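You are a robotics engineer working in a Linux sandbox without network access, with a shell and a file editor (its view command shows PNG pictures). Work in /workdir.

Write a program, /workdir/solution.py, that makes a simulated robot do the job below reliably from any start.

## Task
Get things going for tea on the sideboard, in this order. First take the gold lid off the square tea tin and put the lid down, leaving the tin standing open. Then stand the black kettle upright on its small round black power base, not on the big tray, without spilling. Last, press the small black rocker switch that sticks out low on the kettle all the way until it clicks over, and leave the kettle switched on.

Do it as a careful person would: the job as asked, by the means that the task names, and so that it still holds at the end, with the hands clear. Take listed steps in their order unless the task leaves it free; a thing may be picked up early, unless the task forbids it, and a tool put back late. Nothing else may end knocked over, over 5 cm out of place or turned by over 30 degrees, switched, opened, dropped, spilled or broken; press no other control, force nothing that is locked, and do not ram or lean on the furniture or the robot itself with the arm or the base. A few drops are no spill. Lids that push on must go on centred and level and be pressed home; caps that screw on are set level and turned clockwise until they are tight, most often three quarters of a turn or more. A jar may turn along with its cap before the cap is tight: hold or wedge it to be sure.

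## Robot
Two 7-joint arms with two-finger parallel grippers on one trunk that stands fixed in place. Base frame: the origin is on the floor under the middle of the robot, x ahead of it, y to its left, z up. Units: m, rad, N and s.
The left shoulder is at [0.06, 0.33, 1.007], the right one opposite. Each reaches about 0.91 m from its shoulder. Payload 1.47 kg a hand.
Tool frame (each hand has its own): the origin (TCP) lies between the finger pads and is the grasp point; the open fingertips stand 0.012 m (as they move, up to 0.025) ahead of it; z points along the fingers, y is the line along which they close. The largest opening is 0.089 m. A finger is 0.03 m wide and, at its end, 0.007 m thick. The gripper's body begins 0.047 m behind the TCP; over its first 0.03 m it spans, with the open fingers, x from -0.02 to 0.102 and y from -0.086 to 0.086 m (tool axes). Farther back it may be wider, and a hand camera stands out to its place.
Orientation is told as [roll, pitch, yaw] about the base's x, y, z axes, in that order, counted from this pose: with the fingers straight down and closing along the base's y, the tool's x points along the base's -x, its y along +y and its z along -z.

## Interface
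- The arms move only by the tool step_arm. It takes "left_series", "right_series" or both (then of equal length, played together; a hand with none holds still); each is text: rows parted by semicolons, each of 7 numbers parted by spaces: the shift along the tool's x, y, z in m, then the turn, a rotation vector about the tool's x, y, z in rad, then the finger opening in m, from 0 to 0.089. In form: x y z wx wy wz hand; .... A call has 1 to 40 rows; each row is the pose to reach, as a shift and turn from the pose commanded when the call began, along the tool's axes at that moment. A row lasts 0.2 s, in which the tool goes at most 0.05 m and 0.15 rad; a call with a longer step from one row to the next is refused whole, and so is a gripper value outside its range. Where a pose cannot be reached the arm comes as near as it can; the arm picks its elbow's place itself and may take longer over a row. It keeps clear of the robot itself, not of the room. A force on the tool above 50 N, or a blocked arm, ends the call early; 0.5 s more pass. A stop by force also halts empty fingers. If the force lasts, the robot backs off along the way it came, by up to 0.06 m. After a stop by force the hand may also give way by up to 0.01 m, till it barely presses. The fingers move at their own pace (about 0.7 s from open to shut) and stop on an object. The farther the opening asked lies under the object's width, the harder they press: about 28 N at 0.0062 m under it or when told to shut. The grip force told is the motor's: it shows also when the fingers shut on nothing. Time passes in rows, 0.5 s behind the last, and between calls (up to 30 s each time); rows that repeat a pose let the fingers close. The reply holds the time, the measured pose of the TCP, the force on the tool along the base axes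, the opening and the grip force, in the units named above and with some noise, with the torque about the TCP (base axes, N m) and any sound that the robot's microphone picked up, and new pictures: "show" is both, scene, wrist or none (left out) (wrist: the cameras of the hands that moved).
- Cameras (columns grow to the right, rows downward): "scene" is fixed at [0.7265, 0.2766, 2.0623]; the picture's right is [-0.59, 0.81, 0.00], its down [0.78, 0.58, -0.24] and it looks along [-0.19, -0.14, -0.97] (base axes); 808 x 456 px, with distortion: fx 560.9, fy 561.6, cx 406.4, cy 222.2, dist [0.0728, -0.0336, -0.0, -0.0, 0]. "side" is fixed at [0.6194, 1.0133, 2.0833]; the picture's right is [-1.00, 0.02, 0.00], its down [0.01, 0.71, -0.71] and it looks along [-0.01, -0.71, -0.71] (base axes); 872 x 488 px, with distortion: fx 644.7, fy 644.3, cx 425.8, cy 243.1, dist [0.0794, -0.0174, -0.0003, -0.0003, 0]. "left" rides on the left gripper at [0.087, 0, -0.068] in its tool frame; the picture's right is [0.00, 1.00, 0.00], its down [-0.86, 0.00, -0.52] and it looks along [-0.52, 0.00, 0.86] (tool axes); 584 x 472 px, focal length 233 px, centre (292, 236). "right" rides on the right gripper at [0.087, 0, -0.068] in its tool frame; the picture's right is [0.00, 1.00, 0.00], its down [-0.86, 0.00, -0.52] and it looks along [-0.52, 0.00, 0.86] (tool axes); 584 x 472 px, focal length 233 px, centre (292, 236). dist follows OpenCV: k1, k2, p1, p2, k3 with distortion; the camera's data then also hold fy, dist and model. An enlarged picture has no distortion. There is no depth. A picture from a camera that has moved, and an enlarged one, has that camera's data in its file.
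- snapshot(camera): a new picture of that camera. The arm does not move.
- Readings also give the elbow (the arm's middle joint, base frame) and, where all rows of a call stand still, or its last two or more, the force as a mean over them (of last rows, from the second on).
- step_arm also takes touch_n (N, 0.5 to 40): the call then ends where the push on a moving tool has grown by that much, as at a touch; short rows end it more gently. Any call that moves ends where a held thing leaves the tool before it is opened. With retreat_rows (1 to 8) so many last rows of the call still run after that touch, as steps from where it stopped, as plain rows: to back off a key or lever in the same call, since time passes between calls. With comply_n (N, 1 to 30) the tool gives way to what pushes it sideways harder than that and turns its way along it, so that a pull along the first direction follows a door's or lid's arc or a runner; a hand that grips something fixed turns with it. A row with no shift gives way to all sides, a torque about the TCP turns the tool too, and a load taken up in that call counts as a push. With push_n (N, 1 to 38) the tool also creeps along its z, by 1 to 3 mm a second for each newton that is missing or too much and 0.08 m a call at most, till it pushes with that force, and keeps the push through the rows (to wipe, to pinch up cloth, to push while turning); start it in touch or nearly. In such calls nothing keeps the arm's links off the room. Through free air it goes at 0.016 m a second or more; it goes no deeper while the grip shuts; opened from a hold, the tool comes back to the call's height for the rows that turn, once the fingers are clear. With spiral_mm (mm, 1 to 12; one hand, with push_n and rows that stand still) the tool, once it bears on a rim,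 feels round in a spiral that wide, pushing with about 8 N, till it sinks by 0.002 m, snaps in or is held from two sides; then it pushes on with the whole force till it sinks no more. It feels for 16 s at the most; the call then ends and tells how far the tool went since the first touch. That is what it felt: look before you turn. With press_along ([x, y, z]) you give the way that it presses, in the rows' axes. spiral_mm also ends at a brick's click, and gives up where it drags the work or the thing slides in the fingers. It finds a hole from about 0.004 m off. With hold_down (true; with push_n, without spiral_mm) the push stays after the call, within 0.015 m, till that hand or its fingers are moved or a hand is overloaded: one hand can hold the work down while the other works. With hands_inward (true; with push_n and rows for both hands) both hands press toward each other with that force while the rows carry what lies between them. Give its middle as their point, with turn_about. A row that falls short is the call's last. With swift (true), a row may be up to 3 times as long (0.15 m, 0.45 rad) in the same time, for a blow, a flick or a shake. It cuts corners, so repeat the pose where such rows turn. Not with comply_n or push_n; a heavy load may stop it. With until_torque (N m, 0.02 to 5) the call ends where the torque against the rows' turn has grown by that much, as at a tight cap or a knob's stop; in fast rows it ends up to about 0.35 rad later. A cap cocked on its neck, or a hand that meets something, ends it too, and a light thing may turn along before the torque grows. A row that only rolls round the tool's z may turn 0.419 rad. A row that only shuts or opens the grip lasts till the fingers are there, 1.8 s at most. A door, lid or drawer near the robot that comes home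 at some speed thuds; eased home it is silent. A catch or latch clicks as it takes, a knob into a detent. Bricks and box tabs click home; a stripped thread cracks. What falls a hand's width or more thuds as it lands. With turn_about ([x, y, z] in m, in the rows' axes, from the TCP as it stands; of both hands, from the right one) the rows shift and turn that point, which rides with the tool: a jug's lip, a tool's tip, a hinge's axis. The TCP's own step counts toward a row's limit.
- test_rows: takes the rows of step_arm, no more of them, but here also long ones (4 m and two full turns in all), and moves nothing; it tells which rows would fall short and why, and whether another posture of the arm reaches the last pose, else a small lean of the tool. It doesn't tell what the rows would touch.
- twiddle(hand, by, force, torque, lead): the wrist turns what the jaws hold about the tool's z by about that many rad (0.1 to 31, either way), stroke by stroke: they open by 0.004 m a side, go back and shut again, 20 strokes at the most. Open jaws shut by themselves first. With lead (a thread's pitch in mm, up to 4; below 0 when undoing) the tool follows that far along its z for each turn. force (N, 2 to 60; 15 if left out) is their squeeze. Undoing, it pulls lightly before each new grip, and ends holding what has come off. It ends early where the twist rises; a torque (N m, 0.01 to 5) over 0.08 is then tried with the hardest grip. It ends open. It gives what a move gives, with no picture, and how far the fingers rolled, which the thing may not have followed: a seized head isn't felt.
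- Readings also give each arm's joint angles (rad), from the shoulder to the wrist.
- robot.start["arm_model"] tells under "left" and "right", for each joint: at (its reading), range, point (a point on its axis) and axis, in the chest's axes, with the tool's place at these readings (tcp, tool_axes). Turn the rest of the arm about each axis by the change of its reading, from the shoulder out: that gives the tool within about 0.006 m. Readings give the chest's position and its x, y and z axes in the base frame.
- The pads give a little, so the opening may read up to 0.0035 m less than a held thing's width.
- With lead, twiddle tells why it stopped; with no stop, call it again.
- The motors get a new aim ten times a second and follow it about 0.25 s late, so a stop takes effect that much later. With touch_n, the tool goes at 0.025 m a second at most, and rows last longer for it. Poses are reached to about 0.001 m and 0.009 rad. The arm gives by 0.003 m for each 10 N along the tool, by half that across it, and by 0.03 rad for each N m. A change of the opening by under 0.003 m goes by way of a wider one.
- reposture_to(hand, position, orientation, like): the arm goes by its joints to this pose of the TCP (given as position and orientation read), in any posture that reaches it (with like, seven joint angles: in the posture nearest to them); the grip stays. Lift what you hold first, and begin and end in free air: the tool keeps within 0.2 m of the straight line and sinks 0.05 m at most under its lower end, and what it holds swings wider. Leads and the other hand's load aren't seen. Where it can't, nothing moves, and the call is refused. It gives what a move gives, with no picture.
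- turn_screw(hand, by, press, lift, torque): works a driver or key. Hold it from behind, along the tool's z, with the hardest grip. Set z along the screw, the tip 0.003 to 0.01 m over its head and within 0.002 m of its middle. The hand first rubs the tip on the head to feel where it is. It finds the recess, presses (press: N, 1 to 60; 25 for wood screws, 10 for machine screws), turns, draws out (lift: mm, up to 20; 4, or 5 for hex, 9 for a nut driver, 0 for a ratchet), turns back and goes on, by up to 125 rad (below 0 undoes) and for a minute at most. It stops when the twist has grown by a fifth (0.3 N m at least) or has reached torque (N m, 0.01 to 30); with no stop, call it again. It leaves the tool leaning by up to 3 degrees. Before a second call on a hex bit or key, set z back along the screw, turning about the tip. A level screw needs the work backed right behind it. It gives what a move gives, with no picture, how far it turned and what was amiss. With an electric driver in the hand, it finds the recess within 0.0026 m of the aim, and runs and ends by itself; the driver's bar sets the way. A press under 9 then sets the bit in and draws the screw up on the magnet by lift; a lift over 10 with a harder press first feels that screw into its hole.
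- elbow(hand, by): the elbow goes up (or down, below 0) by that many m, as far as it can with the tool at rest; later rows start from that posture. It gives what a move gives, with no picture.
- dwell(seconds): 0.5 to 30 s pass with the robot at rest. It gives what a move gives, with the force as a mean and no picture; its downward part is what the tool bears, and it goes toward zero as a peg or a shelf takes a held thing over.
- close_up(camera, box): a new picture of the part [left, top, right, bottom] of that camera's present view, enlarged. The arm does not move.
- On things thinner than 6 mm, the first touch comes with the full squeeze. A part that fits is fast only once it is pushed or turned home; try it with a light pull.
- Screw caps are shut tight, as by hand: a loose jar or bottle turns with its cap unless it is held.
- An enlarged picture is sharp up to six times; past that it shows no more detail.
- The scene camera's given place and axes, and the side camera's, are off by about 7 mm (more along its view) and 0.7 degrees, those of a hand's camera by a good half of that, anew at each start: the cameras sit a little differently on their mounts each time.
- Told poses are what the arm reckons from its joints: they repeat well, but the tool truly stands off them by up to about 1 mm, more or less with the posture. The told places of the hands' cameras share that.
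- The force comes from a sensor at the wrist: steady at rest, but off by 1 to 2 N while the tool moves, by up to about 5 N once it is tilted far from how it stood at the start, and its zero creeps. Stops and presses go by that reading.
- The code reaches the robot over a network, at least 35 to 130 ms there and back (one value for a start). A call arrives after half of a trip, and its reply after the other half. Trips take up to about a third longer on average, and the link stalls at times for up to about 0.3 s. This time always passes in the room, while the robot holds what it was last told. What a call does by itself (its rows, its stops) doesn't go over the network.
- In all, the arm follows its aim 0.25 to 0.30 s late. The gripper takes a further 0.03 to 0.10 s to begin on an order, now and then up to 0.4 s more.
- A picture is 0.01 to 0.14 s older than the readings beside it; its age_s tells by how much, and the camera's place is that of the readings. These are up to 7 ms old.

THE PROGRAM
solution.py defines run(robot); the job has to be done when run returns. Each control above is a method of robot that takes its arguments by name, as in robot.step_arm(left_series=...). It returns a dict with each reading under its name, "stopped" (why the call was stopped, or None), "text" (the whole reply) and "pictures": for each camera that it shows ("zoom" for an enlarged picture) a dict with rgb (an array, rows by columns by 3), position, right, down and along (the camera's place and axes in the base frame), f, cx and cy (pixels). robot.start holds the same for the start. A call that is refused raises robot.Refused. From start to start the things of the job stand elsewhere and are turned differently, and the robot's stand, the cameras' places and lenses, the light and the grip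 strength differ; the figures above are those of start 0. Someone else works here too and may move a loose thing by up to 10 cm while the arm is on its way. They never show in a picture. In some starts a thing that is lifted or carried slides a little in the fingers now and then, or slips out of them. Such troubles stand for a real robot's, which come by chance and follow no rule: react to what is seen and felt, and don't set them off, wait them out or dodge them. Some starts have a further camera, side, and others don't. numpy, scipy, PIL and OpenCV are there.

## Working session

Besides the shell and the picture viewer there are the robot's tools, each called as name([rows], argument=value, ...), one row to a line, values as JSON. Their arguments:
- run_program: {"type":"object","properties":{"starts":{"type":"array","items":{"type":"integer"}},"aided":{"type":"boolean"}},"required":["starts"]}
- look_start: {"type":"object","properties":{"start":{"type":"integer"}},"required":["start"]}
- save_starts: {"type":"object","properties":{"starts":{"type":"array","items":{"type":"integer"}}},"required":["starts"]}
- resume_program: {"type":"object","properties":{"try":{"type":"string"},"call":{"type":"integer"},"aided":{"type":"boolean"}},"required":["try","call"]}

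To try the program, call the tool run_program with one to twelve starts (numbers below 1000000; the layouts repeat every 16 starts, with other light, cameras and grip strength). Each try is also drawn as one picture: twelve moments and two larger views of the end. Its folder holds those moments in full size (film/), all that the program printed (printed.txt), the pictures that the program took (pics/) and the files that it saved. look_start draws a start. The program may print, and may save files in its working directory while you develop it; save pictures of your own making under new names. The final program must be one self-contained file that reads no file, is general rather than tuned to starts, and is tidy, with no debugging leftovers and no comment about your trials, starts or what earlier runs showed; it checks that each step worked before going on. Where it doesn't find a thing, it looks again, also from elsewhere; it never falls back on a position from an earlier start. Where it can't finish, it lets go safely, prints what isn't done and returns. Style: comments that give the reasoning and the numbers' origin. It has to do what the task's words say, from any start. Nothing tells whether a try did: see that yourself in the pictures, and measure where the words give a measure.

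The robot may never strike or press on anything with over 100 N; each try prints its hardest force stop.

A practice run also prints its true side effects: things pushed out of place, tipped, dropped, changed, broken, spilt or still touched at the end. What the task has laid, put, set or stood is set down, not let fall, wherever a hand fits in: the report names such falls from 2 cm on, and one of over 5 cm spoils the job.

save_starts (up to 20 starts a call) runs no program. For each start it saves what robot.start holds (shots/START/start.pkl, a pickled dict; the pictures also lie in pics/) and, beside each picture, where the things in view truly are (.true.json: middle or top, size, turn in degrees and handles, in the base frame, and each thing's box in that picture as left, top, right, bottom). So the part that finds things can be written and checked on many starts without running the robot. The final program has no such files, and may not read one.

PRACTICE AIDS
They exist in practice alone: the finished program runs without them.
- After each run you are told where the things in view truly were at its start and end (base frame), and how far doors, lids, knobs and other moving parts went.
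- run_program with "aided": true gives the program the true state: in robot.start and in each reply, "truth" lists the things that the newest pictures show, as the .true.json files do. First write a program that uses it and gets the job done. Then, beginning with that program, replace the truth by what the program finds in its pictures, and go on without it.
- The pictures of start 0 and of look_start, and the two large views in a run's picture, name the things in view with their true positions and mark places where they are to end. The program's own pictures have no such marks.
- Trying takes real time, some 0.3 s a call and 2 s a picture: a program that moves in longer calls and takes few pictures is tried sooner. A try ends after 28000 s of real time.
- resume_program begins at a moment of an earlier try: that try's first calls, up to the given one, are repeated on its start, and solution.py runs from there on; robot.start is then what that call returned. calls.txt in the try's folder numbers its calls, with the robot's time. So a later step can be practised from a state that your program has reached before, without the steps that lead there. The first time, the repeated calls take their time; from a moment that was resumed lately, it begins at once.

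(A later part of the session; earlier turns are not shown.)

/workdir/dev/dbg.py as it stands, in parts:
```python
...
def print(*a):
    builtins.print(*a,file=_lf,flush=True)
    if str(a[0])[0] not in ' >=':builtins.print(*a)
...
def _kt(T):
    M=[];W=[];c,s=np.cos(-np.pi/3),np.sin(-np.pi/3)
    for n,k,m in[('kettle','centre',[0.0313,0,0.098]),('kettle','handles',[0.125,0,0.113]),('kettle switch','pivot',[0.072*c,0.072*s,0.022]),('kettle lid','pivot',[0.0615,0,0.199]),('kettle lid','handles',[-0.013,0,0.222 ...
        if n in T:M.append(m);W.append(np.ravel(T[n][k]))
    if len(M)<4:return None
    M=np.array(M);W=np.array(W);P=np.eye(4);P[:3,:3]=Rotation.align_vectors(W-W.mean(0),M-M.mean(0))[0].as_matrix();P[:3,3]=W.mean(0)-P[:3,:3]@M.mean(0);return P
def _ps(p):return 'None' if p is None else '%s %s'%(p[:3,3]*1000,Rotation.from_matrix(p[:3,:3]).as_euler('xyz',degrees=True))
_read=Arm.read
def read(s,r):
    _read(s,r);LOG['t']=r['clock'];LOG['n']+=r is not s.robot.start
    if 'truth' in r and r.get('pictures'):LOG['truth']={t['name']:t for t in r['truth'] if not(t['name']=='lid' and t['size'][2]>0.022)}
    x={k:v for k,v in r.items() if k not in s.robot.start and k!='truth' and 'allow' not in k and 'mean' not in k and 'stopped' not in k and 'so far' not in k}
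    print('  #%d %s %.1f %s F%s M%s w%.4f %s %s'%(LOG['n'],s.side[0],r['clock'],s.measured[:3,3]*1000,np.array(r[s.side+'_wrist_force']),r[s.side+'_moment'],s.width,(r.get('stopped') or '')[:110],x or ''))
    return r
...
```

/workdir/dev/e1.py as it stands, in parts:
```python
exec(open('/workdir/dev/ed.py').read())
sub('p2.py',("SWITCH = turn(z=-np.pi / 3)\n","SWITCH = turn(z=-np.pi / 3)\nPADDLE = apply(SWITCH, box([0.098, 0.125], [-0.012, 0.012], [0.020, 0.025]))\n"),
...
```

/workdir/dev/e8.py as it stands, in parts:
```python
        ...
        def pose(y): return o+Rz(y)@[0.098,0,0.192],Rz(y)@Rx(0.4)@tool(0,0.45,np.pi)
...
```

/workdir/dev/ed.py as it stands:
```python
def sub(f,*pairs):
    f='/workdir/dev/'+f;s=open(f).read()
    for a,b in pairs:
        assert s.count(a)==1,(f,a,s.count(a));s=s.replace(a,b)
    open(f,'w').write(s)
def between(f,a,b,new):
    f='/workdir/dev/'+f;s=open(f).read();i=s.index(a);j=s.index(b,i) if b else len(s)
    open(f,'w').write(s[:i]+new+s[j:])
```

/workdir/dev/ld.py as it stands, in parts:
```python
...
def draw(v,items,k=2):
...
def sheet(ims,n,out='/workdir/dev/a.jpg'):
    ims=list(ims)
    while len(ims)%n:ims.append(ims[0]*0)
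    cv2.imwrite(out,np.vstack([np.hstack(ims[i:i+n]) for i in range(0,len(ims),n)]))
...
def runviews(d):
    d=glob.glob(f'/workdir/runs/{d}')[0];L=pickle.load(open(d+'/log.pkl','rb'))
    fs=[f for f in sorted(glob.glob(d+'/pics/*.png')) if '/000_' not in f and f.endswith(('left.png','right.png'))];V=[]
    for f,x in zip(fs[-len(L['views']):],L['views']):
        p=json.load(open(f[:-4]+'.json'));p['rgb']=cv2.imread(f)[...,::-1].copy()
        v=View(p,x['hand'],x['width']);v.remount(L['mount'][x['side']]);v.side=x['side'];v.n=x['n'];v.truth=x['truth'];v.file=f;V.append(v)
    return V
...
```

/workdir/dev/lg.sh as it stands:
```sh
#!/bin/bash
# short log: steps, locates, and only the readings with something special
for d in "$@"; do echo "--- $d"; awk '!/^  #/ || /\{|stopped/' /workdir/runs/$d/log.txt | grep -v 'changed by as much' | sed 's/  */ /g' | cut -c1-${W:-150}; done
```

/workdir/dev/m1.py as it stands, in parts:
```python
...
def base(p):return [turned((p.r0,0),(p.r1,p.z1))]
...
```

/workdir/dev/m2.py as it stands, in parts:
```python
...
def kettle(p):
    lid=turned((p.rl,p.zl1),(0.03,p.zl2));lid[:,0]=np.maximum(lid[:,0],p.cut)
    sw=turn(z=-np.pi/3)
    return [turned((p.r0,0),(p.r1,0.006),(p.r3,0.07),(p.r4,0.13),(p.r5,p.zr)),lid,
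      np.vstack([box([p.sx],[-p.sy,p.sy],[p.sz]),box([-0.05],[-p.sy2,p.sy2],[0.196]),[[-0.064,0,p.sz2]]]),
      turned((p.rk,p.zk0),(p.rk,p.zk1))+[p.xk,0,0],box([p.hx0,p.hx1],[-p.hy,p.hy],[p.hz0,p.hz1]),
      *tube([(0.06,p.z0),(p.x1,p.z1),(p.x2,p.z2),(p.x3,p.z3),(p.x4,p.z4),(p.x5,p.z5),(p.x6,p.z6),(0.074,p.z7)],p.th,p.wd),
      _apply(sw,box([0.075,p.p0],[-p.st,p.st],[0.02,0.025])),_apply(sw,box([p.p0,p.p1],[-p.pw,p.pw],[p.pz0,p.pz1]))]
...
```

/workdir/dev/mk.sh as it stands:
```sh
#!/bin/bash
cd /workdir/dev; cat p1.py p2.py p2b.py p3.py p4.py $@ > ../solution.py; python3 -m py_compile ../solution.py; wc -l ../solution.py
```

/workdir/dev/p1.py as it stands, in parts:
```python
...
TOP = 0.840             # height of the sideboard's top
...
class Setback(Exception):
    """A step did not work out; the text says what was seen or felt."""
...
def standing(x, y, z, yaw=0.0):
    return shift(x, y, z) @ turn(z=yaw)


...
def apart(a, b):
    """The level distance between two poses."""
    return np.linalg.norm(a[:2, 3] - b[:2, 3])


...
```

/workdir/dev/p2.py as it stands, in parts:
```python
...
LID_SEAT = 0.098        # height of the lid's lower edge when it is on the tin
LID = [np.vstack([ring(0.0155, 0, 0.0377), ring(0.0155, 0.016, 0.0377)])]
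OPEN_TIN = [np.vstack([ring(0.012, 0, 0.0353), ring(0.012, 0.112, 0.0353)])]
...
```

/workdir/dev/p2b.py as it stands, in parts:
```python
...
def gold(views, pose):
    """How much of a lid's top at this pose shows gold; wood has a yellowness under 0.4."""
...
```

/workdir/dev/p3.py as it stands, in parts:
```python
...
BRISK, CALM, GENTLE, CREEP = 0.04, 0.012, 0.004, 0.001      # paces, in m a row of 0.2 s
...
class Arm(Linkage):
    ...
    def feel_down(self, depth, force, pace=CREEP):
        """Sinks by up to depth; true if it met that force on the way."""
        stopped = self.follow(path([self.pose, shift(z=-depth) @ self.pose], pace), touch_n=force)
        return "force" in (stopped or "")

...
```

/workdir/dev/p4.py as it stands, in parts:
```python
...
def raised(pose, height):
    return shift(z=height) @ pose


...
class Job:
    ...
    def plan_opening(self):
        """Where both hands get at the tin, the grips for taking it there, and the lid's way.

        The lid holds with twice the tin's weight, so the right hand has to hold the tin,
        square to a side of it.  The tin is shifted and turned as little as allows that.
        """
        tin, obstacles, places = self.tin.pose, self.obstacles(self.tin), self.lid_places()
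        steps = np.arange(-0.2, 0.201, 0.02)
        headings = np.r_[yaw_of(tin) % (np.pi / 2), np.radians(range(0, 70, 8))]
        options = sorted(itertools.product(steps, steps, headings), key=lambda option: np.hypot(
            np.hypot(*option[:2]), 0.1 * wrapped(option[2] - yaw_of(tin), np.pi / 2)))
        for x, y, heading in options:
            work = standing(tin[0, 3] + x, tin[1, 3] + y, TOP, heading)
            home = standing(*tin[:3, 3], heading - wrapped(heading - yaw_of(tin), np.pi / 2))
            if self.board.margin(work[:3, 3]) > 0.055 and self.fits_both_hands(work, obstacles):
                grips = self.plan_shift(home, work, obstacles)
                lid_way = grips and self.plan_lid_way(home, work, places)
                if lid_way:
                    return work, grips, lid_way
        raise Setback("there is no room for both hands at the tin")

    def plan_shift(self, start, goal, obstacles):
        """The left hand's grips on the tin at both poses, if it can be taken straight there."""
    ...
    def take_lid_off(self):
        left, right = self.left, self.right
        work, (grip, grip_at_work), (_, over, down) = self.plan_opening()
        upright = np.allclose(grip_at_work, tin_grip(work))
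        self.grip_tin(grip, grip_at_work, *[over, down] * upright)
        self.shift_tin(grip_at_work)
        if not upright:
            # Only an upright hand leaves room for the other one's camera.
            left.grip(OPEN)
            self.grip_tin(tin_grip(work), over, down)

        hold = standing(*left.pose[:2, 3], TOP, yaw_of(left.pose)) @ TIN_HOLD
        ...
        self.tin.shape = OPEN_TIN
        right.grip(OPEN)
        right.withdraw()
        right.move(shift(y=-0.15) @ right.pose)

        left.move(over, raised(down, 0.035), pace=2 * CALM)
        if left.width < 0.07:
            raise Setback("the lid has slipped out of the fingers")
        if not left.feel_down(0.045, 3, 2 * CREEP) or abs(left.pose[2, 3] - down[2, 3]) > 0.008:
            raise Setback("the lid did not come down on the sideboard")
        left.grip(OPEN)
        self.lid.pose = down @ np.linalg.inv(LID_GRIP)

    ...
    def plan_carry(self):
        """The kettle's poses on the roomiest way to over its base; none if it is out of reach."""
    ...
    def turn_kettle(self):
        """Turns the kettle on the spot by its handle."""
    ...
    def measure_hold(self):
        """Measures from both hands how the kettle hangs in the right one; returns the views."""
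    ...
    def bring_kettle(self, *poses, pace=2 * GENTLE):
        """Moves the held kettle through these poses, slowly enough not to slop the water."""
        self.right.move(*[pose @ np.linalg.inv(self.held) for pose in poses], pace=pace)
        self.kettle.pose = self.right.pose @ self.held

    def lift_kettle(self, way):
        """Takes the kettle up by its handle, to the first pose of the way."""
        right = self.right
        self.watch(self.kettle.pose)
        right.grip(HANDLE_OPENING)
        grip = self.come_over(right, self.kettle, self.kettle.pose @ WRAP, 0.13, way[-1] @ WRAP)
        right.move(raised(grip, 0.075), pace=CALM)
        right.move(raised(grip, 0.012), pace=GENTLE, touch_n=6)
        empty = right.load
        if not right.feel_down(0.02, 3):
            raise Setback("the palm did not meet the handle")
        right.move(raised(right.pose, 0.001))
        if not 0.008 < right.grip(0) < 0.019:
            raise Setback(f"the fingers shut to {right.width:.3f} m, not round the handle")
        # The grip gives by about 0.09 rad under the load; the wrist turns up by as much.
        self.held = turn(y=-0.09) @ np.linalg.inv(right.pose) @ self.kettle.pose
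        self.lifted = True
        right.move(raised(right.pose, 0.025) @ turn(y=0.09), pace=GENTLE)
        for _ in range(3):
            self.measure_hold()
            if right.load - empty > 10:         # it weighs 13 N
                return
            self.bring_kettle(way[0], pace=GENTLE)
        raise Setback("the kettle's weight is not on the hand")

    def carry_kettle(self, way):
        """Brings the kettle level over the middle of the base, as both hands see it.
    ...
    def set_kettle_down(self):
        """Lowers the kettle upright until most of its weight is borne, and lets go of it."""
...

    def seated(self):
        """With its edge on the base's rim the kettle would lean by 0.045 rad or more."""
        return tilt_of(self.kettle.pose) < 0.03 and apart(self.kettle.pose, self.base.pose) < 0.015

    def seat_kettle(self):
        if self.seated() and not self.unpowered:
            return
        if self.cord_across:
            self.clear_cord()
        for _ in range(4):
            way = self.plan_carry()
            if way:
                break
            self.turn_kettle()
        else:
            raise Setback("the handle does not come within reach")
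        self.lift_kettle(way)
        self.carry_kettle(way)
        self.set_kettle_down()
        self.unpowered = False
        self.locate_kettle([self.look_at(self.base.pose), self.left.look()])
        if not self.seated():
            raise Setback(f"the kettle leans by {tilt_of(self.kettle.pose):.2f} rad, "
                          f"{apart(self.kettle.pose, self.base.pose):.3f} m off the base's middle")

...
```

```bash
cd /workdir/dev; cat > e2.py <<'E'
exec(open('/workdir/dev/ed.py').read())
sub('p4.py',('''        raise Setback("there is no room for both hands at the tin")

    def plan_shift''','''        return None

    def plan_shift'''),
('''        work, (grip, grip_at_work), (_, over, down) = self.plan_opening()
''','''        plan = self.plan_opening()
        if not plan:
            self.set_kettle_aside()
            raise Setback("there was no room for both hands at the tin")
        work, (grip, grip_at_work), (_, over, down) = plan
'''),
('''    def lift_kettle(self, way):
        """Takes the kettle up by its handle, to the first pose of the way."""
        right = self.right
''','''    def lift_kettle(self):
        """Turns the handle within reach and takes the kettle up; returns its way to the base."""
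        right = self.right
        for _ in range(4):
            way = self.plan_carry()
            if way:
                break
            self.turn_kettle()
        else:
            raise Setback("the handle does not come within reach")
'''),
('''            if right.load - empty > 10:         # it weighs 13 N
                return
''','''            if right.load - empty > 10:         # it weighs 13 N
                return way
'''),
('''        for _ in range(4):
            way = self.plan_carry()
            if way:
                break
            self.turn_kettle()
        else:
            raise Setback("the handle does not come within reach")
        self.lift_kettle(way)
        self.carry_kettle(way)
''','''        self.carry_kettle(self.lift_kettle())
'''),
('''    def seated(self):''','''    def set_kettle_aside(self):
        """Makes room at the tin: takes the kettle towards its base, but not yet onto it."""
        if apart(self.kettle.pose, self.base.pose) > 0.3:
            way = self.lift_kettle()
            self.bring_kettle(*[pose for pose in way if apart(pose, self.base.pose) > 0.24])
            self.measure_hold()
            self.set_kettle_down()

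    def seated(self):'''))
E
python3 e2.py; ./mk.sh dbg.py;  wc -l plan[23].txt; cat plan[23].txt | grep SETBACK | grep -v "no room"| sed 's/work.*lid/../' | cut -c1-190
```

```text
1379 ../solution.py
  125 plan2.txt
   77 plan3.txt
  202 total
```

run_program(starts=[101,102,103,104,105,106,108,109,110,111], aided=true)

```text
start 101: the program ran to its end; ended at 272 s after 168 calls; force stops 0; side effects: none; picture: runs/027_start101/film.png
truly, at the start (base frame, m): tea tin middle [0.622, 0.265, 0.896], turned 32.0 degrees; kettle middle [0.65, 0.055, 0.938], turned -116.0 degrees; kettle base middle [0.792, -0.24, 0.851], turned 154.0 degrees; kettle switch middle [0.553, 0.076, 0.862], turned to -0.0 degrees (shut 0.0, open 14.0); kettle lid middle [0.663, 0.08, 1.039], turned to -0.0 degrees (shut 0.0, open 82.0)
truly, at the end (base frame, m): tea tin middle [0.621, 0.266, 0.896], turned 24.0 degrees; kettle middle [0.769, -0.255, 0.954], turned -151.0 degrees; kettle base middle [0.792, -0.24, 0.851], turned 154.0 degrees; kettle switch middle [0.702, -0.183, 0.869], turned to 14.0 degrees (shut 0.0, open 14.0); lid middle [0.577, 0.37, 0.849], turned 114.0 degrees; kettle lid middle [0.793, -0.241, 1.055], turned to -0.0 degrees (shut 0.0, open 82.0); saucer middle [0.642, 0.49, 0.85], turned 180.0 degrees
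truly, parts that move: kettle switch turns from 0 (shut) to 14 (open) degrees: -0 at the start, -0 to 14 on the way, 14 at the end; kettle lid turns from 0 (shut) to 82 (open) degrees: -0 at the start, -0 to -0 on the way, -0 at the end
Trying to open the tea tin: the lid did not come down on the sideboard
The tin is open and the kettle is on.
END 272.2 168 cpu 29.124953289

start 102: the program ran to its end; ended at 284 s after 170 calls; force stops 0; side effects: none; picture: runs/027_start102/film.png
truly, at the start (base frame, m): tea tin middle [0.719, 0.21, 0.896], turned 155.0 degrees; kettle middle [0.696, -0.041, 0.938], turned -111.0 degrees; kettle base middle [0.792, -0.291, 0.851], turned 166.0 degrees; kettle switch middle [0.597, -0.028, 0.862], turned to -0.0 degrees (shut 0.0, open 14.0); kettle lid middle [0.706, -0.015, 1.039], turned to -0.0 degrees (shut 0.0, open 82.0)
truly, at the end (base frame, m): tea tin middle [0.721, 0.21, 0.896], turned 159.0 degrees; kettle middle [0.765, -0.306, 0.954], turned -149.0 degrees; kettle base middle [0.792, -0.291, 0.851], turned 166.0 degrees; kettle switch middle [0.697, -0.236, 0.869], turned to 14.0 degrees (shut 0.0, open 14.0); kettle lid middle [0.79, -0.292, 1.055], turned to -0.0 degrees (shut 0.0, open 82.0); saucer middle [0.642, 0.44, 0.85], turned 180.0 degrees; lid middle [0.592, 0.212, 0.849], turned 146.0 degrees
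truly, parts that move: kettle switch turns from 0 (shut) to 14 (open) degrees: -0 at the start, -0 to 14 on the way, 14 at the end; kettle lid turns from 0 (shut) to 82 (open) degrees: -0 at the start, -0 to -0 on the way, -0 at the end; top sideboard drawer slides from 0 (shut) to 348 (open) mm: 0 at the start, 0 to 0 on the way, 0 at the end
The tin is open and the kettle is on.
END 284.1 169 cpu 31.509252092

start 103: the program ran to its end; ended at 278 s after 163 calls; force stops 0; side effects: none; picture: runs/027_start103/film.png
truly, at the start (base frame, m): tea tin middle [0.58, 0.306, 0.896], turned -31.0 degrees; kettle middle [0.663, 0.014, 0.938], turned 108.0 degrees; kettle base middle [0.764, -0.363, 0.851], turned -107.0 degrees; kettle switch middle [0.748, 0.066, 0.862], turned to -0.0 degrees (shut 0.0, open 14.0); kettle lid middle [0.671, -0.013, 1.039], turned to -0.0 degrees (shut 0.0, open 82.0); lid middle [0.58, 0.306, 0.947], turned -31.0 degrees
truly, at the end (base frame, m): tea tin middle [0.58, 0.306, 0.896], turned -30.0 degrees; kettle middle [0.737, -0.381, 0.954], turned -150.0 degrees; kettle base middle [0.764, -0.363, 0.851], turned -107.0 degrees; kettle switch middle [0.669, -0.31, 0.869], turned to 14.0 degrees (shut 0.0, open 14.0); kettle lid middle [0.762, -0.367, 1.055], turned to -0.0 degrees (shut 0.0, open 82.0); saucer middle [0.642, 0.44, 0.85], turned 180.0 degrees
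truly, parts that move: kettle switch turns from 0 (shut) to 14 (open) degrees: -0 at the start, -0 to 14 on the way, 14 at the end; kettle lid turns from 0 (shut) to 82 (open) degrees: -0 at the start, -0 to -0 on the way, -0 at the end
The tin is open and the kettle is on.
END 277.5 163 cpu 29.238683034

start 104: the program ran to its end; ended at 314 s after 189 calls; force stops 0; side effects: none; picture: runs/027_start104/film.png
truly, at the start (base frame, m): tea tin middle [0.696, 0.193, 0.896], turned -119.0 degrees; kettle middle [0.639, 0.0, 0.938], turned 180.0 degrees; kettle base middle [0.791, -0.291, 0.851], turned 175.0 degrees; kettle switch middle [0.615, 0.096, 0.862], turned to -0.0 degrees (shut 0.0, open 14.0); kettle lid middle [0.667, -0.001, 1.039], turned to -0.0 degrees (shut 0.0, open 82.0); lid middle [0.696, 0.193, 0.947], turned -119.0 degrees
truly, at the end (base frame, m): tea tin middle [0.609, 0.188, 0.896], turned -121.0 degrees; kettle middle [0.765, -0.311, 0.954], turned -148.0 degrees; kettle base middle [0.791, -0.291, 0.851], turned 175.0 degrees; kettle switch middle [0.694, -0.243, 0.869], turned to 14.0 degrees (shut 0.0, open 14.0); kettle lid middle [0.788, -0.296, 1.055], turned to -0.0 degrees (shut 0.0, open 82.0); saucer middle [0.642, 0.44, 0.85], turned 180.0 degrees; lid middle [0.609, 0.277, 0.849], turned -90.0 degrees
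truly, parts that move: kettle switch turns from 0 (shut) to 14 (open) degrees: -0 at the start, -0 to 14 on the way, 14 at the end; kettle lid turns from 0 (shut) to 82 (open) degrees: -0 at the start, -0 to -0 on the way, -0 at the end; top sideboard drawer slides from 0 (shut) to 348 (open) mm: 0 at the start, 0 to 0 on the way, 0 at the end
Trying to open the tea tin: the tin has been moved
The tin is open and the kettle is on.
END 313.5 189 cpu 39.583767426

start 105: the program ran to its end; ended at 300 s after 166 calls; force stops 0; side effects: none; picture: runs/027_start105/film.png
truly, at the start (base frame, m): tea tin middle [0.651, 0.258, 0.896], turned 159.0 degrees; kettle middle [0.623, 0.017, 0.938], turned -75.0 degrees; kettle base middle [0.791, -0.291, 0.851], turned -171.0 degrees; kettle switch middle [0.537, -0.031, 0.862], turned to -0.0 degrees (shut 0.0, open 14.0); kettle lid middle [0.616, 0.045, 1.039], turned to -0.0 degrees (shut 0.0, open 82.0)
truly, at the end (base frame, m): tea tin middle [0.656, 0.257, 0.896], turned 161.0 degrees; kettle middle [0.766, -0.306, 0.954], turned -150.0 degrees; kettle base middle [0.791, -0.291, 0.851], turned -171.0 degrees; kettle switch middle [0.699, -0.235, 0.869], turned to 14.0 degrees (shut 0.0, open 14.0); kettle lid middle [0.791, -0.293, 1.055], turned to -0.0 degrees (shut 0.0, open 82.0); saucer middle [0.642, 0.44, 0.85], turned 180.0 degrees
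truly, parts that move: kettle switch turns from 0 (shut) to 14 (open) degrees: -0 at the start, -0 to 14 on the way, 14 at the end; kettle lid turns from 0 (shut) to 82 (open) degrees: -0 at the start, -0 to -0 on the way, -0 at the end; top sideboard drawer slides from 0 (shut) to 348 (open) mm: 0 at the start, 0 to 0 on the way, 0 at the end
The tin is open and the kettle is on.
END 300.2 166 cpu 30.296225091

start 106: the program ran to its end; ended at 228 s after 136 calls; force stops 0; side effects: none; picture: runs/027_start106/film.png
truly, at the start (base frame, m): tea tin middle [0.571, 0.152, 0.896], turned -64.0 degrees; kettle middle [0.639, -0.05, 0.938], turned 180.0 degrees; kettle base middle [0.844, -0.351, 0.851], turned 8.0 degrees; kettle switch middle [0.615, 0.046, 0.862], turned to -0.0 degrees (shut 0.0, open 14.0); lid middle [0.571, 0.152, 0.947], turned -64.0 degrees; kettle lid middle [0.667, -0.051, 1.039], turned to -0.0 degrees (shut 0.0, open 82.0)
truly, at the end (base frame, m): tea tin middle [0.571, 0.152, 0.896], turned -64.0 degrees; kettle middle [0.82, -0.369, 0.954], turned -148.0 degrees; kettle base middle [0.844, -0.351, 0.851], turned 8.0 degrees; kettle switch middle [0.75, -0.3, 0.869], turned to 14.0 degrees (shut 0.0, open 14.0); saucer middle [0.642, 0.39, 0.85], turned 180.0 degrees; kettle lid middle [0.844, -0.354, 1.055], turned to -0.0 degrees (shut 0.0, open 82.0); sponge middle [0.672, 0.63, 0.86]
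truly, parts that move: kettle switch turns from 0 (shut) to 14 (open) degrees: -0 at the start, -0 to 14 on the way, 14 at the end; kettle lid turns from 0 (shut) to 82 (open) degrees: -0 at the start, -0 to -0 on the way, -0 at the end; top sideboard drawer slides from 0 (shut) to 348 (open) mm: 0 at the start, 0 to 0 on the way, 0 at the end
The tin is open and the kettle is on.
END 228.0 136 cpu 22.053790174

start 108: the program ran to its end; ended at 315 s after 182 calls; force stops 0; side effects: none; picture: runs/027_start108/film.png
truly, at the start (base frame, m): tea tin middle [0.578, 0.209, 0.896], turned 132.0 degrees; kettle middle [0.681, -0.005, 0.938], turned -5.0 degrees; kettle base middle [0.791, -0.291, 0.851], turned -19.0 degrees; kettle switch middle [0.697, -0.103, 0.862], turned to -0.0 degrees (shut 0.0, open 14.0); kettle lid middle [0.653, -0.002, 1.039], turned to -0.0 degrees (shut 0.0, open 82.0); sponge middle [0.672, 0.68, 0.86]; saucer middle [0.642, 0.44, 0.85], turned 180.0 degrees
truly, at the end (base frame, m): tea tin middle [0.578, 0.209, 0.896], turned 132.0 degrees; kettle middle [0.764, -0.308, 0.954], turned -149.0 degrees; kettle base middle [0.791, -0.291, 0.851], turned -19.0 degrees; kettle switch middle [0.695, -0.238, 0.868], turned to 14.0 degrees (shut 0.0, open 14.0); kettle lid middle [0.788, -0.295, 1.055], turned to -0.0 degrees (shut 0.0, open 82.0); saucer middle [0.642, 0.44, 0.85], turned 180.0 degrees
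truly, parts that move: kettle switch turns from 0 (shut) to 14 (open) degrees: -0 at the start, -0 to 14 on the way, 14 at the end; kettle lid turns from 0 (shut) to 82 (open) degrees: -0 at the start, -0 to -0 on the way, -0 at the end
Trying to open the tea tin: the lid did not come down on the sideboard
The tin is open and the kettle is on.
END 314.6 182 cpu 33.105891696

start 109: the program ran to its end; ended at 229 s after 136 calls; force stops 0; side effects: none; picture: runs/027_start109/film.png
truly, at the start (base frame, m): tea tin middle [0.65, 0.305, 0.896], turned -69.0 degrees; kettle middle [0.612, 0.018, 0.938], turned -171.0 degrees; kettle base middle [0.796, -0.334, 0.851], turned -101.0 degrees; kettle switch middle [0.573, 0.109, 0.862], turned to -0.0 degrees (shut 0.0, open 14.0); kettle lid middle [0.64, 0.022, 1.039], turned to -0.0 degrees (shut 0.0, open 82.0)
truly, at the end (base frame, m): tea tin middle [0.669, 0.306, 0.896], turned -67.0 degrees; kettle middle [0.768, -0.351, 0.954], turned -150.0 degrees; kettle base middle [0.796, -0.334, 0.851], turned -101.0 degrees; kettle switch middle [0.699, -0.28, 0.869], turned to 14.0 degrees (shut 0.0, open 14.0); kettle lid middle [0.792, -0.337, 1.055], turned to -0.0 degrees (shut 0.0, open 82.0); saucer middle [0.642, 0.44, 0.85], turned 180.0 degrees; lid middle [0.575, 0.228, 0.849], turned -89.0 degrees
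truly, parts that move: kettle switch turns from 0 (shut) to 14 (open) degrees: -0 at the start, -0 to 14 on the way, 14 at the end; kettle lid turns from 0 (shut) to 82 (open) degrees: -0 at the start, -0 to -0 on the way, -0 at the end; top sideboard drawer slides from 0 (shut) to 348 (open) mm: 0 at the start, 0 to 0 on the way, 0 at the end
The tin is open and the kettle is on.
END 228.6 136 cpu 22.539659738

start 110: the program ran to its end; ended at 340 s after 203 calls; force stops 0; side effects: none; picture: runs/027_start110/film.png
truly, at the start (base frame, m): tea tin middle [0.755, 0.282, 0.896], turned -3.0 degrees; kettle middle [0.582, -0.142, 0.938], turned -87.0 degrees; kettle base middle [0.792, -0.241, 0.851], turned 4.0 degrees; kettle switch middle [0.487, -0.17, 0.862], turned to -0.0 degrees (shut 0.0, open 14.0); kettle lid middle [0.582, -0.114, 1.039], turned to -0.0 degrees (shut 0.0, open 82.0); saucer middle [0.642, 0.49, 0.85], turned 180.0 degrees
truly, at the end (base frame, m): tea tin middle [0.694, 0.358, 0.896], turned -2.0 degrees; kettle middle [0.762, -0.254, 0.954], turned -150.0 degrees; kettle base middle [0.792, -0.241, 0.851], turned 4.0 degrees; kettle switch middle [0.693, -0.184, 0.868], turned to 14.0 degrees (shut 0.0, open 14.0); kettle lid middle [0.786, -0.241, 1.055], turned to -0.0 degrees (shut 0.0, open 82.0); saucer middle [0.642, 0.49, 0.85], turned 180.0 degrees
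truly, parts that move: kettle switch turns from 0 (shut) to 14 (open) degrees: -0 at the start, -0 to 14 on the way, 14 at the end; kettle lid turns from 0 (shut) to 82 (open) degrees: -0 at the start, -0 to -0 on the way, -0 at the end; top sideboard drawer slides from 0 (shut) to 348 (open) mm: 0 at the start, 0 to 0 on the way, 0 at the end
Trying to open the tea tin: the tin has been moved
The tin is open and the kettle is on.
END 339.7 203 cpu 40.316582469

start 111: the program ran to its end; ended at 274 s after 160 calls; force stops 0; side effects: none; picture: runs/027_start111/film.png
truly, at the start (base frame, m): tea tin middle [0.606, 0.188, 0.896], turned -175.0 degrees; kettle middle [0.615, -0.079, 0.938], turned 84.0 degrees; kettle base middle [0.788, -0.314, 0.851], turned -6.0 degrees; kettle switch middle [0.714, -0.065, 0.862], turned to -0.0 degrees (shut 0.0, open 14.0); kettle lid middle [0.612, -0.107, 1.039], turned to -0.0 degrees (shut 0.0, open 82.0); sponge middle [0.672, 0.68, 0.86]; saucer middle [0.642, 0.44, 0.85], turned 180.0 degrees
truly, at the end (base frame, m): tea tin middle [0.607, 0.189, 0.896], turned -175.0 degrees; kettle middle [0.762, -0.327, 0.954], turned -151.0 degrees; kettle base middle [0.788, -0.314, 0.851], turned -6.0 degrees; kettle switch middle [0.696, -0.255, 0.868], turned to 14.0 degrees (shut 0.0, open 14.0); kettle lid middle [0.787, -0.314, 1.055], turned to -0.0 degrees (shut 0.0, open 82.0); saucer middle [0.642, 0.44, 0.85], turned 180.0 degrees
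truly, parts that move: kettle switch turns from 0 (shut) to 14 (open) degrees: -0 at the start, -0 to 14 on the way, 14 at the end; kettle lid turns from 0 (shut) to 82 (open) degrees: -0 at the start, -0 to -0 on the way, -0 at the end; top sideboard drawer slides from 0 (shut) to 348 (open) mm: 0 at the start, 0 to 0 on the way, 0 at the end
The tin is open and the kettle is on.
END 274.4 160 cpu 30.04261027
```

```bash
cd /workdir/runs; for d in 027_start101 027_start108; do echo $d; grep -B9 -A4 "Trying" $d/log.txt | sed 's/  */ /g'| cut -c1-140; grep "locate lid" $d/log.txt; done; for d in 027_start104 027_start110; do ../dev/lg.sh $d | grep -v "= kettle" | head -28; done
```

```text
027_start101
 #40 r 72.8 [533.1 226.9 924.2] F[ 0.1 -0.5 2.7] M[-0.17, 0.36, 0.05] w0.0887 
 #41 r 78.1 [613.2 262.1 905.1] F[ 0.3 -0.2 3.2] M[-0.2, 0.4, 0.04] w0.0887 
 #42 r 79.7 [613.4 261.6 905. ] F[ 1.7 -2. 3.1] M[-0.16, 0.41, 0.03] w0.0735 
 #43 l 82.3 [623.8 267. 990.6] F[ 0.1 -0.2 -0.3] M[0.04, 0.01, -0.01] w0.0815 {'heard': 'pop'}
 #44 r 83.7 [613. 262.3 905.1] F[ 0.4 -0.2 2.9] M[-0.17, 0.38, 0.03] w0.0887 
 #45 r 87.5 [ 428.3 103. 1169.1] F[ 0.3 -0.4 2.8] M[-0.18, 0.35, 0.05] w0.0887 
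 #46 r 89.1 [ 428.3 -46.6 1169.7] F[ 0.4 -0.3 3.3] M[-0.19, 0.43, 0.05] w0.0887 
 #47 l 95.1 [575.7 372.5 890.1] F[-0.3 -0.1 0.1] M[0.03, -0.04, -0.01] w0.0815 
 #48 l 98.7 [576. 372.3 864.5] F[0.2 0. 0.6] M[0.01, 0.0, 0.0] w0.0815 stopped in row 15 (left hand): the force on the tool changed by as mu
Trying to open the tea tin: the lid did not come down on the sideboard
> let_go 98.7
 #49 r 99.9 [ 428.1 -45.9 1169.6] F[ 0.1 -0.2 3. ] M[-0.19, 0.39, 0.0] w0.0887 
 #50 r 102.8 [ 449.8 -349.9 1199.8] F[0.1 0.1 1. ] M[-0.02, 0.07, 0.0] w0.0887 
 #51 l 104.0 [576.5 372.3 864.2] F[ 0. -0.4 0.2] M[0.07, -0.04, 0.0] w0.0815 stopped in row 3 (left hand): the force on the tool changed by 
= locate lid [579.1 372.3 840. ] [ 0. -0. 24.] 0.82
027_start108
 #36 r 68.0 [503. 142.2 924.8] F[-0.5 -1.5 -0.5] M[0.08, -0.03, 0.1] w0.0888 
 #37 r 73.2 [567.9 200.7 904.9] F[-0.7 -1.3 -0.6] M[0.09, -0.06, 0.06] w0.0888 
 #38 r 74.7 [567.7 200.7 905. ] F[-0.5 -1.5 -0.7] M[0.11, -0.07, 0.05] w0.0736 
 #39 l 77.4 [576.8 209.2 990. ] F[-0.1 -0.1 -0.4] M[0.02, -0.01, -0.01] w0.0816 {'heard': 'pop'}
 #40 r 78.8 [567.6 200.7 905. ] F[-0.7 -1.7 -0.6] M[0.1, -0.06, 0.1] w0.0888 
 #41 r 82.9 [ 405.1 38. 1169.8] F[-0.5 -1.5 -0.5] M[0.09, -0.04, 0.09] w0.0888 
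 #42 r 84.3 [ 404.5 -112.5 1169.7] F[-0.6 -1.8 -0.6] M[0.1, -0.06, 0.11] w0.0888 
 #43 l 88.2 [704.1 212.2 890.3] F[-0.2 -0.2 0. ] M[0.02, -0.02, 0.0] w0.0816 
 #44 l 91.9 [704.4 212.2 865.6] F[-0.4 -0.2 0.5] M[0.03, -0.06, 0.0] w0.0816 stopped in row 15 (left hand): the force on the tool changed by
Trying to open the tea tin: the lid did not come down on the sideboard
> let_go 91.9
 #45 r 93.1 [ 405.1 -112.1 1169.8] F[-0.4 -1.6 -0.6] M[0.1, -0.05, 0.12] w0.0888 
 #46 r 95.7 [ 450.2 -350.8 1199.4] F[ 0. -0.2 -0.8] M[0.03, -0.06, 0.01] w0.0888 
 #47 l 97.0 [704.4 212.1 865.2] F[ 0.1 -0.3 0.3] M[0.03, -0.04, 0.0] w0.0816 stopped in row 4 (left hand): the force on the tool changed by 
= locate lid [705.1 212.5 840. ] [ 0.  0. -2.] 0.83
--- 027_start104
> survey 0.0
= locate kettle [668.9 -1.2 840. ] [ 0. -0. 180.] 0.83
= locate base [ 791.5 -291.7 840. ] [-0. -0. -0.1] 0.89
= locate tin [695.5 191.2 840. ] [-0. -0. 60.6] 0.88
> open_tin 35.7
> take_lid_off 35.7
> grip_tin 35.7
= locate tin [695.3 192.6 840. ] [-0. -0. 61.1] 0.81
> shift_tin 66.1
 #41 l 89.3 [695.4 191.2 989.9] F[ 0.1 -0.1 -0.2] M[0.02, 0.0, 0.0] w0.0815 {'heard': 'pop'}
> check_tin 104.8
= locate tin [700.1 187.6 840. ] [-0. 0. 7.3] 0.70
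= locate lid [609. 274.3 840. ] [-0. 0. 0.7] 0.88
> put_tin_back 110.7
> grip_tin 110.7
= locate tin [604.8 185.6 840. ] [0. 0. 6.1] 0.77
Trying to open the tea tin: the tin has been moved
> let_go 116.5
 #59 l 123.7 [ 699.4 187.9 1053.5] F[-0.1 -0.2 0.2] M[0.03, -0.01, 0.0] w0.0889 {'left hand out of reach, approached as far as the arm can': 'row 4 (r
> survey 126.3
= locate kettle [669.2 -0.6 840. ] [ 0. -0. -179.7] 0.86
= locate base [ 791.3 -291.1 840. ] [ 0. 0. -3.2] 0.87
= locate tin [608.4 187. 840. ] [ 0. -0. 6.4] 0.85
= locate lid [608.4 274.8 840. ] [0. 0. 0.4] 0.93
> open_tin 157.6
> put_tin_back 157.6
> grip_tin 157.6
--- 027_start110
> survey 0.0
= locate kettle [ 580.2 -111.9 840. ] [ -0. 0. -87.6] 0.89
= locate base [ 790.8 -244.4 840. ] [ 0. 0. -3.5] 0.94
= locate tin [756.1 280.7 840. ] [-0. -0. -2.5] 0.76
> open_tin 37.4
> take_lid_off 37.4
> grip_tin 37.4
= locate tin [754. 281.6 840. ] [-0. -0. -2.9] 0.90
> shift_tin 67.2
> grip_tin 74.2
= locate tin [716.7 261.4 840. ] [-0. -0. 14.3] 0.84
 #50 l 106.0 [716.4 261.6 989.7] F[-0.1 -0.3 -0.5] M[0.04, -0.02, 0.01] w0.0821 {'heard': 'pop'}
> check_tin 121.2
= locate tin [716.2 262.2 840. ] [-0. -0. 10.6] 0.64
= locate lid [623.7 178.8 840. ] [0. 0. 0.1] 0.86
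> put_tin_back 127.5
> grip_tin 127.5
= locate tin [653.2 337.6 840. ] [ 0. -0. 14.5] 0.81
Trying to open the tea tin: the tin has been moved
> let_go 132.8
> survey 144.0
= locate kettle [ 580.1 -112.1 840. ] [ -0. -0. -87.6] 0.91
= locate base [ 790.9 -244.9 840. ] [ 0. 0. -4.7] 0.91
= locate tin [655.5 337.1 840. ] [ 0. -0. 16.7] 0.77
= locate lid [624.2 177.3 840. ] [-0. 0. -0.5] 0.80
> open_tin 175.9
> put_tin_back 175.9
```

```bash
cd /workdir/dev; grep -n "0.008:" p4.py; python3 - <<'E'
exec(open('/workdir/dev/ed.py').read())
sub('p4.py',('''        if not left.feel_down(0.045, 3, 2 * CREEP) or abs(left.pose[2, 3] - down[2, 3]) > 0.008:
''','''        # Having slid in the fingers, it lands early by at most its own height.
        if not left.feel_down(0.045, 3, 2 * CREEP) or left.pose[2, 3] - down[2, 3] > 0.016:
'''))
E
./mk.sh dbg.py; cd ../runs; for d in 02[4-7]_*; do grep -A5 "> check_tin" $d/log.txt | grep "locate tin" | awk '{printf "%s ",$NF}'; done; echo; cd ../dev; wc -l plan[23].txt; cat plan[23].txt | grep SETBACK | grep -v "no room"| sed 's/work.*lid/../' | cut -c1-190; grep -c ^base plan2.txt
```

```text
99:            if tilt_of(kettle.pose) < 0.03 and abs(kettle.pose[2, 3] - foot) < 0.008:
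297:        if not left.feel_down(0.045, 3, 2 * CREEP) or abs(left.pose[2, 3] - down[2, 3]) > 0.008:
437:        if self.right.width < 0.008:
513:            if self.right.width > 0.008:        # still held: back to where it can be stood flat
580:            if self.held is not None and self.right.width > 0.008:
1380 ../solution.py
0.88 0.85 0.87 0.79 0.82 0.72 0.74 0.70 0.90 0.75 0.87 0.76 0.87 0.88 0.85 0.85 0.73 0.70 0.69 0.87 0.85 0.87 0.75 0.70 0.88 0.70 0.78 0.78 0.89 0.87 0.68 0.64 0.63 0.85 
  144 plan2.txt
  136 plan3.txt
  280 total
48
```

run_program(starts=[112,128,144,160], aided=true)

```text
start 112: the program ran to its end; ended at 363 s after 215 calls; force stops 0; side effects: none; picture: runs/028_start112/film.png
truly, at the start (base frame, m): tea tin middle [0.793, 0.213, 0.896], turned 167.0 degrees; kettle middle [0.681, -0.034, 0.938], turned -82.0 degrees; kettle base middle [0.791, -0.296, 0.851], turned -149.0 degrees; kettle switch middle [0.589, -0.071, 0.862], turned to -0.0 degrees (shut 0.0, open 14.0); kettle lid middle [0.678, -0.007, 1.039], turned to -0.0 degrees (shut 0.0, open 82.0)
truly, at the end (base frame, m): tea tin middle [0.752, 0.171, 0.896], turned 165.0 degrees; kettle middle [0.766, -0.312, 0.954], turned -150.0 degrees; kettle base middle [0.791, -0.296, 0.851], turned -149.0 degrees; kettle switch middle [0.698, -0.241, 0.869], turned to 14.0 degrees (shut 0.0, open 14.0); kettle lid middle [0.791, -0.299, 1.055], turned to -0.0 degrees (shut 0.0, open 82.0); lid middle [0.623, 0.293, 0.849], turned 95.0 degrees; saucer middle [0.692, 0.44, 0.85], turned 180.0 degrees
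truly, parts that move: kettle switch turns from 0 (shut) to 14 (open) degrees: -0 at the start, -0 to 14 on the way, 14 at the end; kettle lid turns from 0 (shut) to 82 (open) degrees: -0 at the start, -0 to -0 on the way, -0 at the end; top sideboard drawer slides from 0 (shut) to 348 (open) mm: 0 at the start, 0 to 0 on the way, 0 at the end
Trying to open the tea tin: the tin has been moved
The tin is open and the kettle is on.
END 363.3 215 cpu 40.034480481

start 128: the program ran to its end; ended at 370 s after 210 calls; force stops 0; side effects: none; picture: runs/028_start128/film.png
truly, at the start (base frame, m): tea tin middle [0.793, 0.213, 0.896], turned 167.0 degrees; kettle middle [0.681, -0.034, 0.938], turned -82.0 degrees; kettle base middle [0.791, -0.296, 0.851], turned -149.0 degrees; kettle switch middle [0.589, -0.071, 0.862], turned to -0.0 degrees (shut 0.0, open 14.0); kettle lid middle [0.678, -0.006, 1.039], turned to -0.0 degrees (shut 0.0, open 82.0)
truly, at the end (base frame, m): tea tin middle [0.797, 0.211, 0.896], turned 167.0 degrees; kettle middle [0.764, -0.313, 0.954], turned -150.0 degrees; kettle base middle [0.791, -0.296, 0.851], turned -149.0 degrees; kettle switch middle [0.696, -0.242, 0.869], turned to 14.0 degrees (shut 0.0, open 14.0); kettle lid middle [0.789, -0.299, 1.055], turned to -0.0 degrees (shut 0.0, open 82.0); lid middle [0.624, 0.292, 0.849], turned 95.0 degrees; saucer middle [0.692, 0.44, 0.85], turned -180.0 degrees
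truly, parts that move: kettle switch turns from 0 (shut) to 14 (open) degrees: -0 at the start, -0 to 14 on the way, 14 at the end; kettle lid turns from 0 (shut) to 82 (open) degrees: -0 at the start, -0 to -0 on the way, -0 at the end
Trying to open the tea tin: the lid does not lie where it was put
The tin is open and the kettle is on.
END 369.5 210 cpu 38.785411842

start 144: the program ran to its end; ended at 302 s after 181 calls; force stops 0; side effects: none; picture: runs/028_start144/film.png
truly, at the start (base frame, m): tea tin middle [0.793, 0.213, 0.896], turned 167.0 degrees; kettle middle [0.681, -0.034, 0.938], turned -82.0 degrees; kettle base middle [0.791, -0.296, 0.851], turned -149.0 degrees; kettle switch middle [0.589, -0.071, 0.862], turned to -0.0 degrees (shut 0.0, open 14.0); kettle lid middle [0.678, -0.007, 1.039], turned to -0.0 degrees (shut 0.0, open 82.0)
truly, at the end (base frame, m): tea tin middle [0.791, 0.215, 0.896], turned 169.0 degrees; kettle middle [0.765, -0.312, 0.954], turned -150.0 degrees; kettle base middle [0.791, -0.296, 0.851], turned -149.0 degrees; kettle switch middle [0.697, -0.241, 0.869], turned to 14.0 degrees (shut 0.0, open 14.0); kettle lid middle [0.79, -0.298, 1.055], turned to -0.0 degrees (shut 0.0, open 82.0); lid middle [0.625, 0.292, 0.849], turned 95.0 degrees; saucer middle [0.692, 0.44, 0.85], turned 180.0 degrees
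truly, parts that move: kettle switch turns from 0 (shut) to 14 (open) degrees: -0 at the start, -0 to 14 on the way, 14 at the end; kettle lid turns from 0 (shut) to 82 (open) degrees: -0 at the start, -0 to -0 on the way, -0 at the end; top sideboard drawer slides from 0 (shut) to 348 (open) mm: 0 at the start, 0 to 0 on the way, 0 at the end
The tin is open and the kettle is on.
END 302.2 181 cpu 30.571787849

start 160: the program ran to its end; ended at 315 s after 181 calls; force stops 0; side effects: none; picture: runs/028_start160/film.png
truly, at the start (base frame, m): tea tin middle [0.793, 0.213, 0.896], turned 167.0 degrees; kettle middle [0.681, -0.034, 0.938], turned -82.0 degrees; kettle base middle [0.791, -0.296, 0.851], turned -149.0 degrees; kettle switch middle [0.589, -0.071, 0.862], turned to -0.0 degrees (shut 0.0, open 14.0); kettle lid middle [0.678, -0.007, 1.039], turned to -0.0 degrees (shut 0.0, open 82.0)
truly, at the end (base frame, m): tea tin middle [0.797, 0.213, 0.896], turned 169.0 degrees; kettle middle [0.763, -0.311, 0.954], turned -149.0 degrees; kettle base middle [0.791, -0.296, 0.851], turned -149.0 degrees; kettle switch middle [0.694, -0.241, 0.869], turned to 14.0 degrees (shut 0.0, open 14.0); kettle lid middle [0.787, -0.297, 1.055], turned to -0.0 degrees (shut 0.0, open 82.0); lid middle [0.624, 0.292, 0.849], turned 95.0 degrees; saucer middle [0.692, 0.44, 0.85], turned 180.0 degrees
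truly, parts that move: kettle switch turns from 0 (shut) to 14 (open) degrees: -0 at the start, -0 to 14 on the way, 14 at the end; kettle lid turns from 0 (shut) to 82 (open) degrees: -0 at the start, -0 to -0 on the way, -0 at the end; top sideboard drawer slides from 0 (shut) to 348 (open) mm: 0 at the start, 0 to 0 on the way, 0 at the end
The tin is open and the kettle is on.
END 314.7 181 cpu 31.337751447
```

```bash
cd /workdir/runs; for d in 028_start112 028_start128; do W=90 ../dev/lg.sh $d | grep -E "tin|lid|Try|---" | grep -v "grip_tin\|open_tin"| head -22; done; cd ../dev; cat > t1.py <<'E'
exec(open('/workdir/dev/ld.py').read())
import re
ims=[]
for d,k in (('028_start128',-1),('027_start110',0)):
    V=runviews(d);L=open(f'/workdir/runs/{d}/log.txt').read().split('Trying')[0]
    blk=L.split('> check_tin')[1:][k].split('= locate tin');n=int(re.findall(r'#(\d+)',blk[0])[-1])+1
    v=[v for v in V if v.n==n][0]
    nums=lambda s:[float(x) for x in re.findall(r'-?\d+\.\d*',s)]
    a=nums(blk[1]);tin=standing(a[0]/1e3,a[1]/1e3,TOP,np.radians(a[5]));a=nums(blk[1].split('locate lid')[1]);lid=standing(a[0]/1e3,a[1]/1e3,TOP,np.radians(a[5]))
    print(gold([v],lid),gold([v],raised(tin,LID_SEAT)))
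    ims.append(draw(v,[(OPEN_TIN,tin),(LID,lid)])[150:750,284:884])
sheet(ims,2)
E
timeout 200 python3 t1.py
```

```text
--- 028_start112
= locate tin [792. 212. 840.] [-0. 0. 77.5] 0.75
> take_lid_off 36.6
= locate tin [792.7 211.9 840. ] [-0. -0. 77.1] 0.90
> shift_tin 62.9
= locate tin [713.6 212.5 840. ] [ 0. 0. 14.4] 0.84
> check_tin 122.7
= locate tin [717.3 210.2 840. ] [ -0. 0. 105.3] 0.72
= locate lid [624.7 292. 840. ] [ -0. -0. -86.4] 0.89
> put_tin_back 129.7
= locate tin [669.4 169. 840. ] [-0. 0. 15.7] 0.84
Trying to open the tea tin: the tin has been moved
= locate tin [669.8 170.3 840. ] [-0. 0. 13.7] 0.73
= locate lid [623.6 293.2 840. ] [ -0. 0. -85.7] 0.88
> put_tin_back 176.8
= locate tin [669.3 169.2 840. ] [-0. 0. 15.8] 0.86
> shift_tin 195.8
> check_tin 203.7
= locate tin [751.9 169.2 840. ] [ 0. 0. 74.] 0.73
= locate lid [624.6 293.5 840. ] [ -0. 0. -84.8] 0.89
The tin is open and the kettle is on.
--- 028_start128
= locate tin [791. 213.5 840. ] [ 0. 0. 78.2] 0.75
> take_lid_off 37.2
= locate tin [792.4 213.5 840. ] [ 0. 0. 77.2] 0.92
> shift_tin 66.6
= locate tin [712. 214.3 840. ] [ 0. 0. 104.4] 0.84
> check_tin 125.7
= locate tin [714.9 211.5 840. ] [ 0. 0. 105.7] 0.58
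= locate lid [624.3 291.3 840. ] [ 0. -0. -84.5] 0.89
> put_tin_back 134.4
= locate tin [710.9 212.7 840. ] [ 0. 0. 105.2] 0.85
> shift_tin 145.9
> check_tin 153.3
= locate tin [796.6 211.9 840. ] [ 0. 0. 76.5] 0.76
= locate lid [622.9 291.6 840. ] [ -0. -0. -84.1] 0.89
Trying to open the tea tin: the lid does not lie where it was put
= locate tin [796.4 211.6 840. ] [ 0. 0. 78.] 0.81
= locate lid [623.4 292.3 840. ] [-0. 0. 5.5] 0.83
The tin is open and the kettle is on.
0.2 0.0
0.9916666666666667 0.0
```

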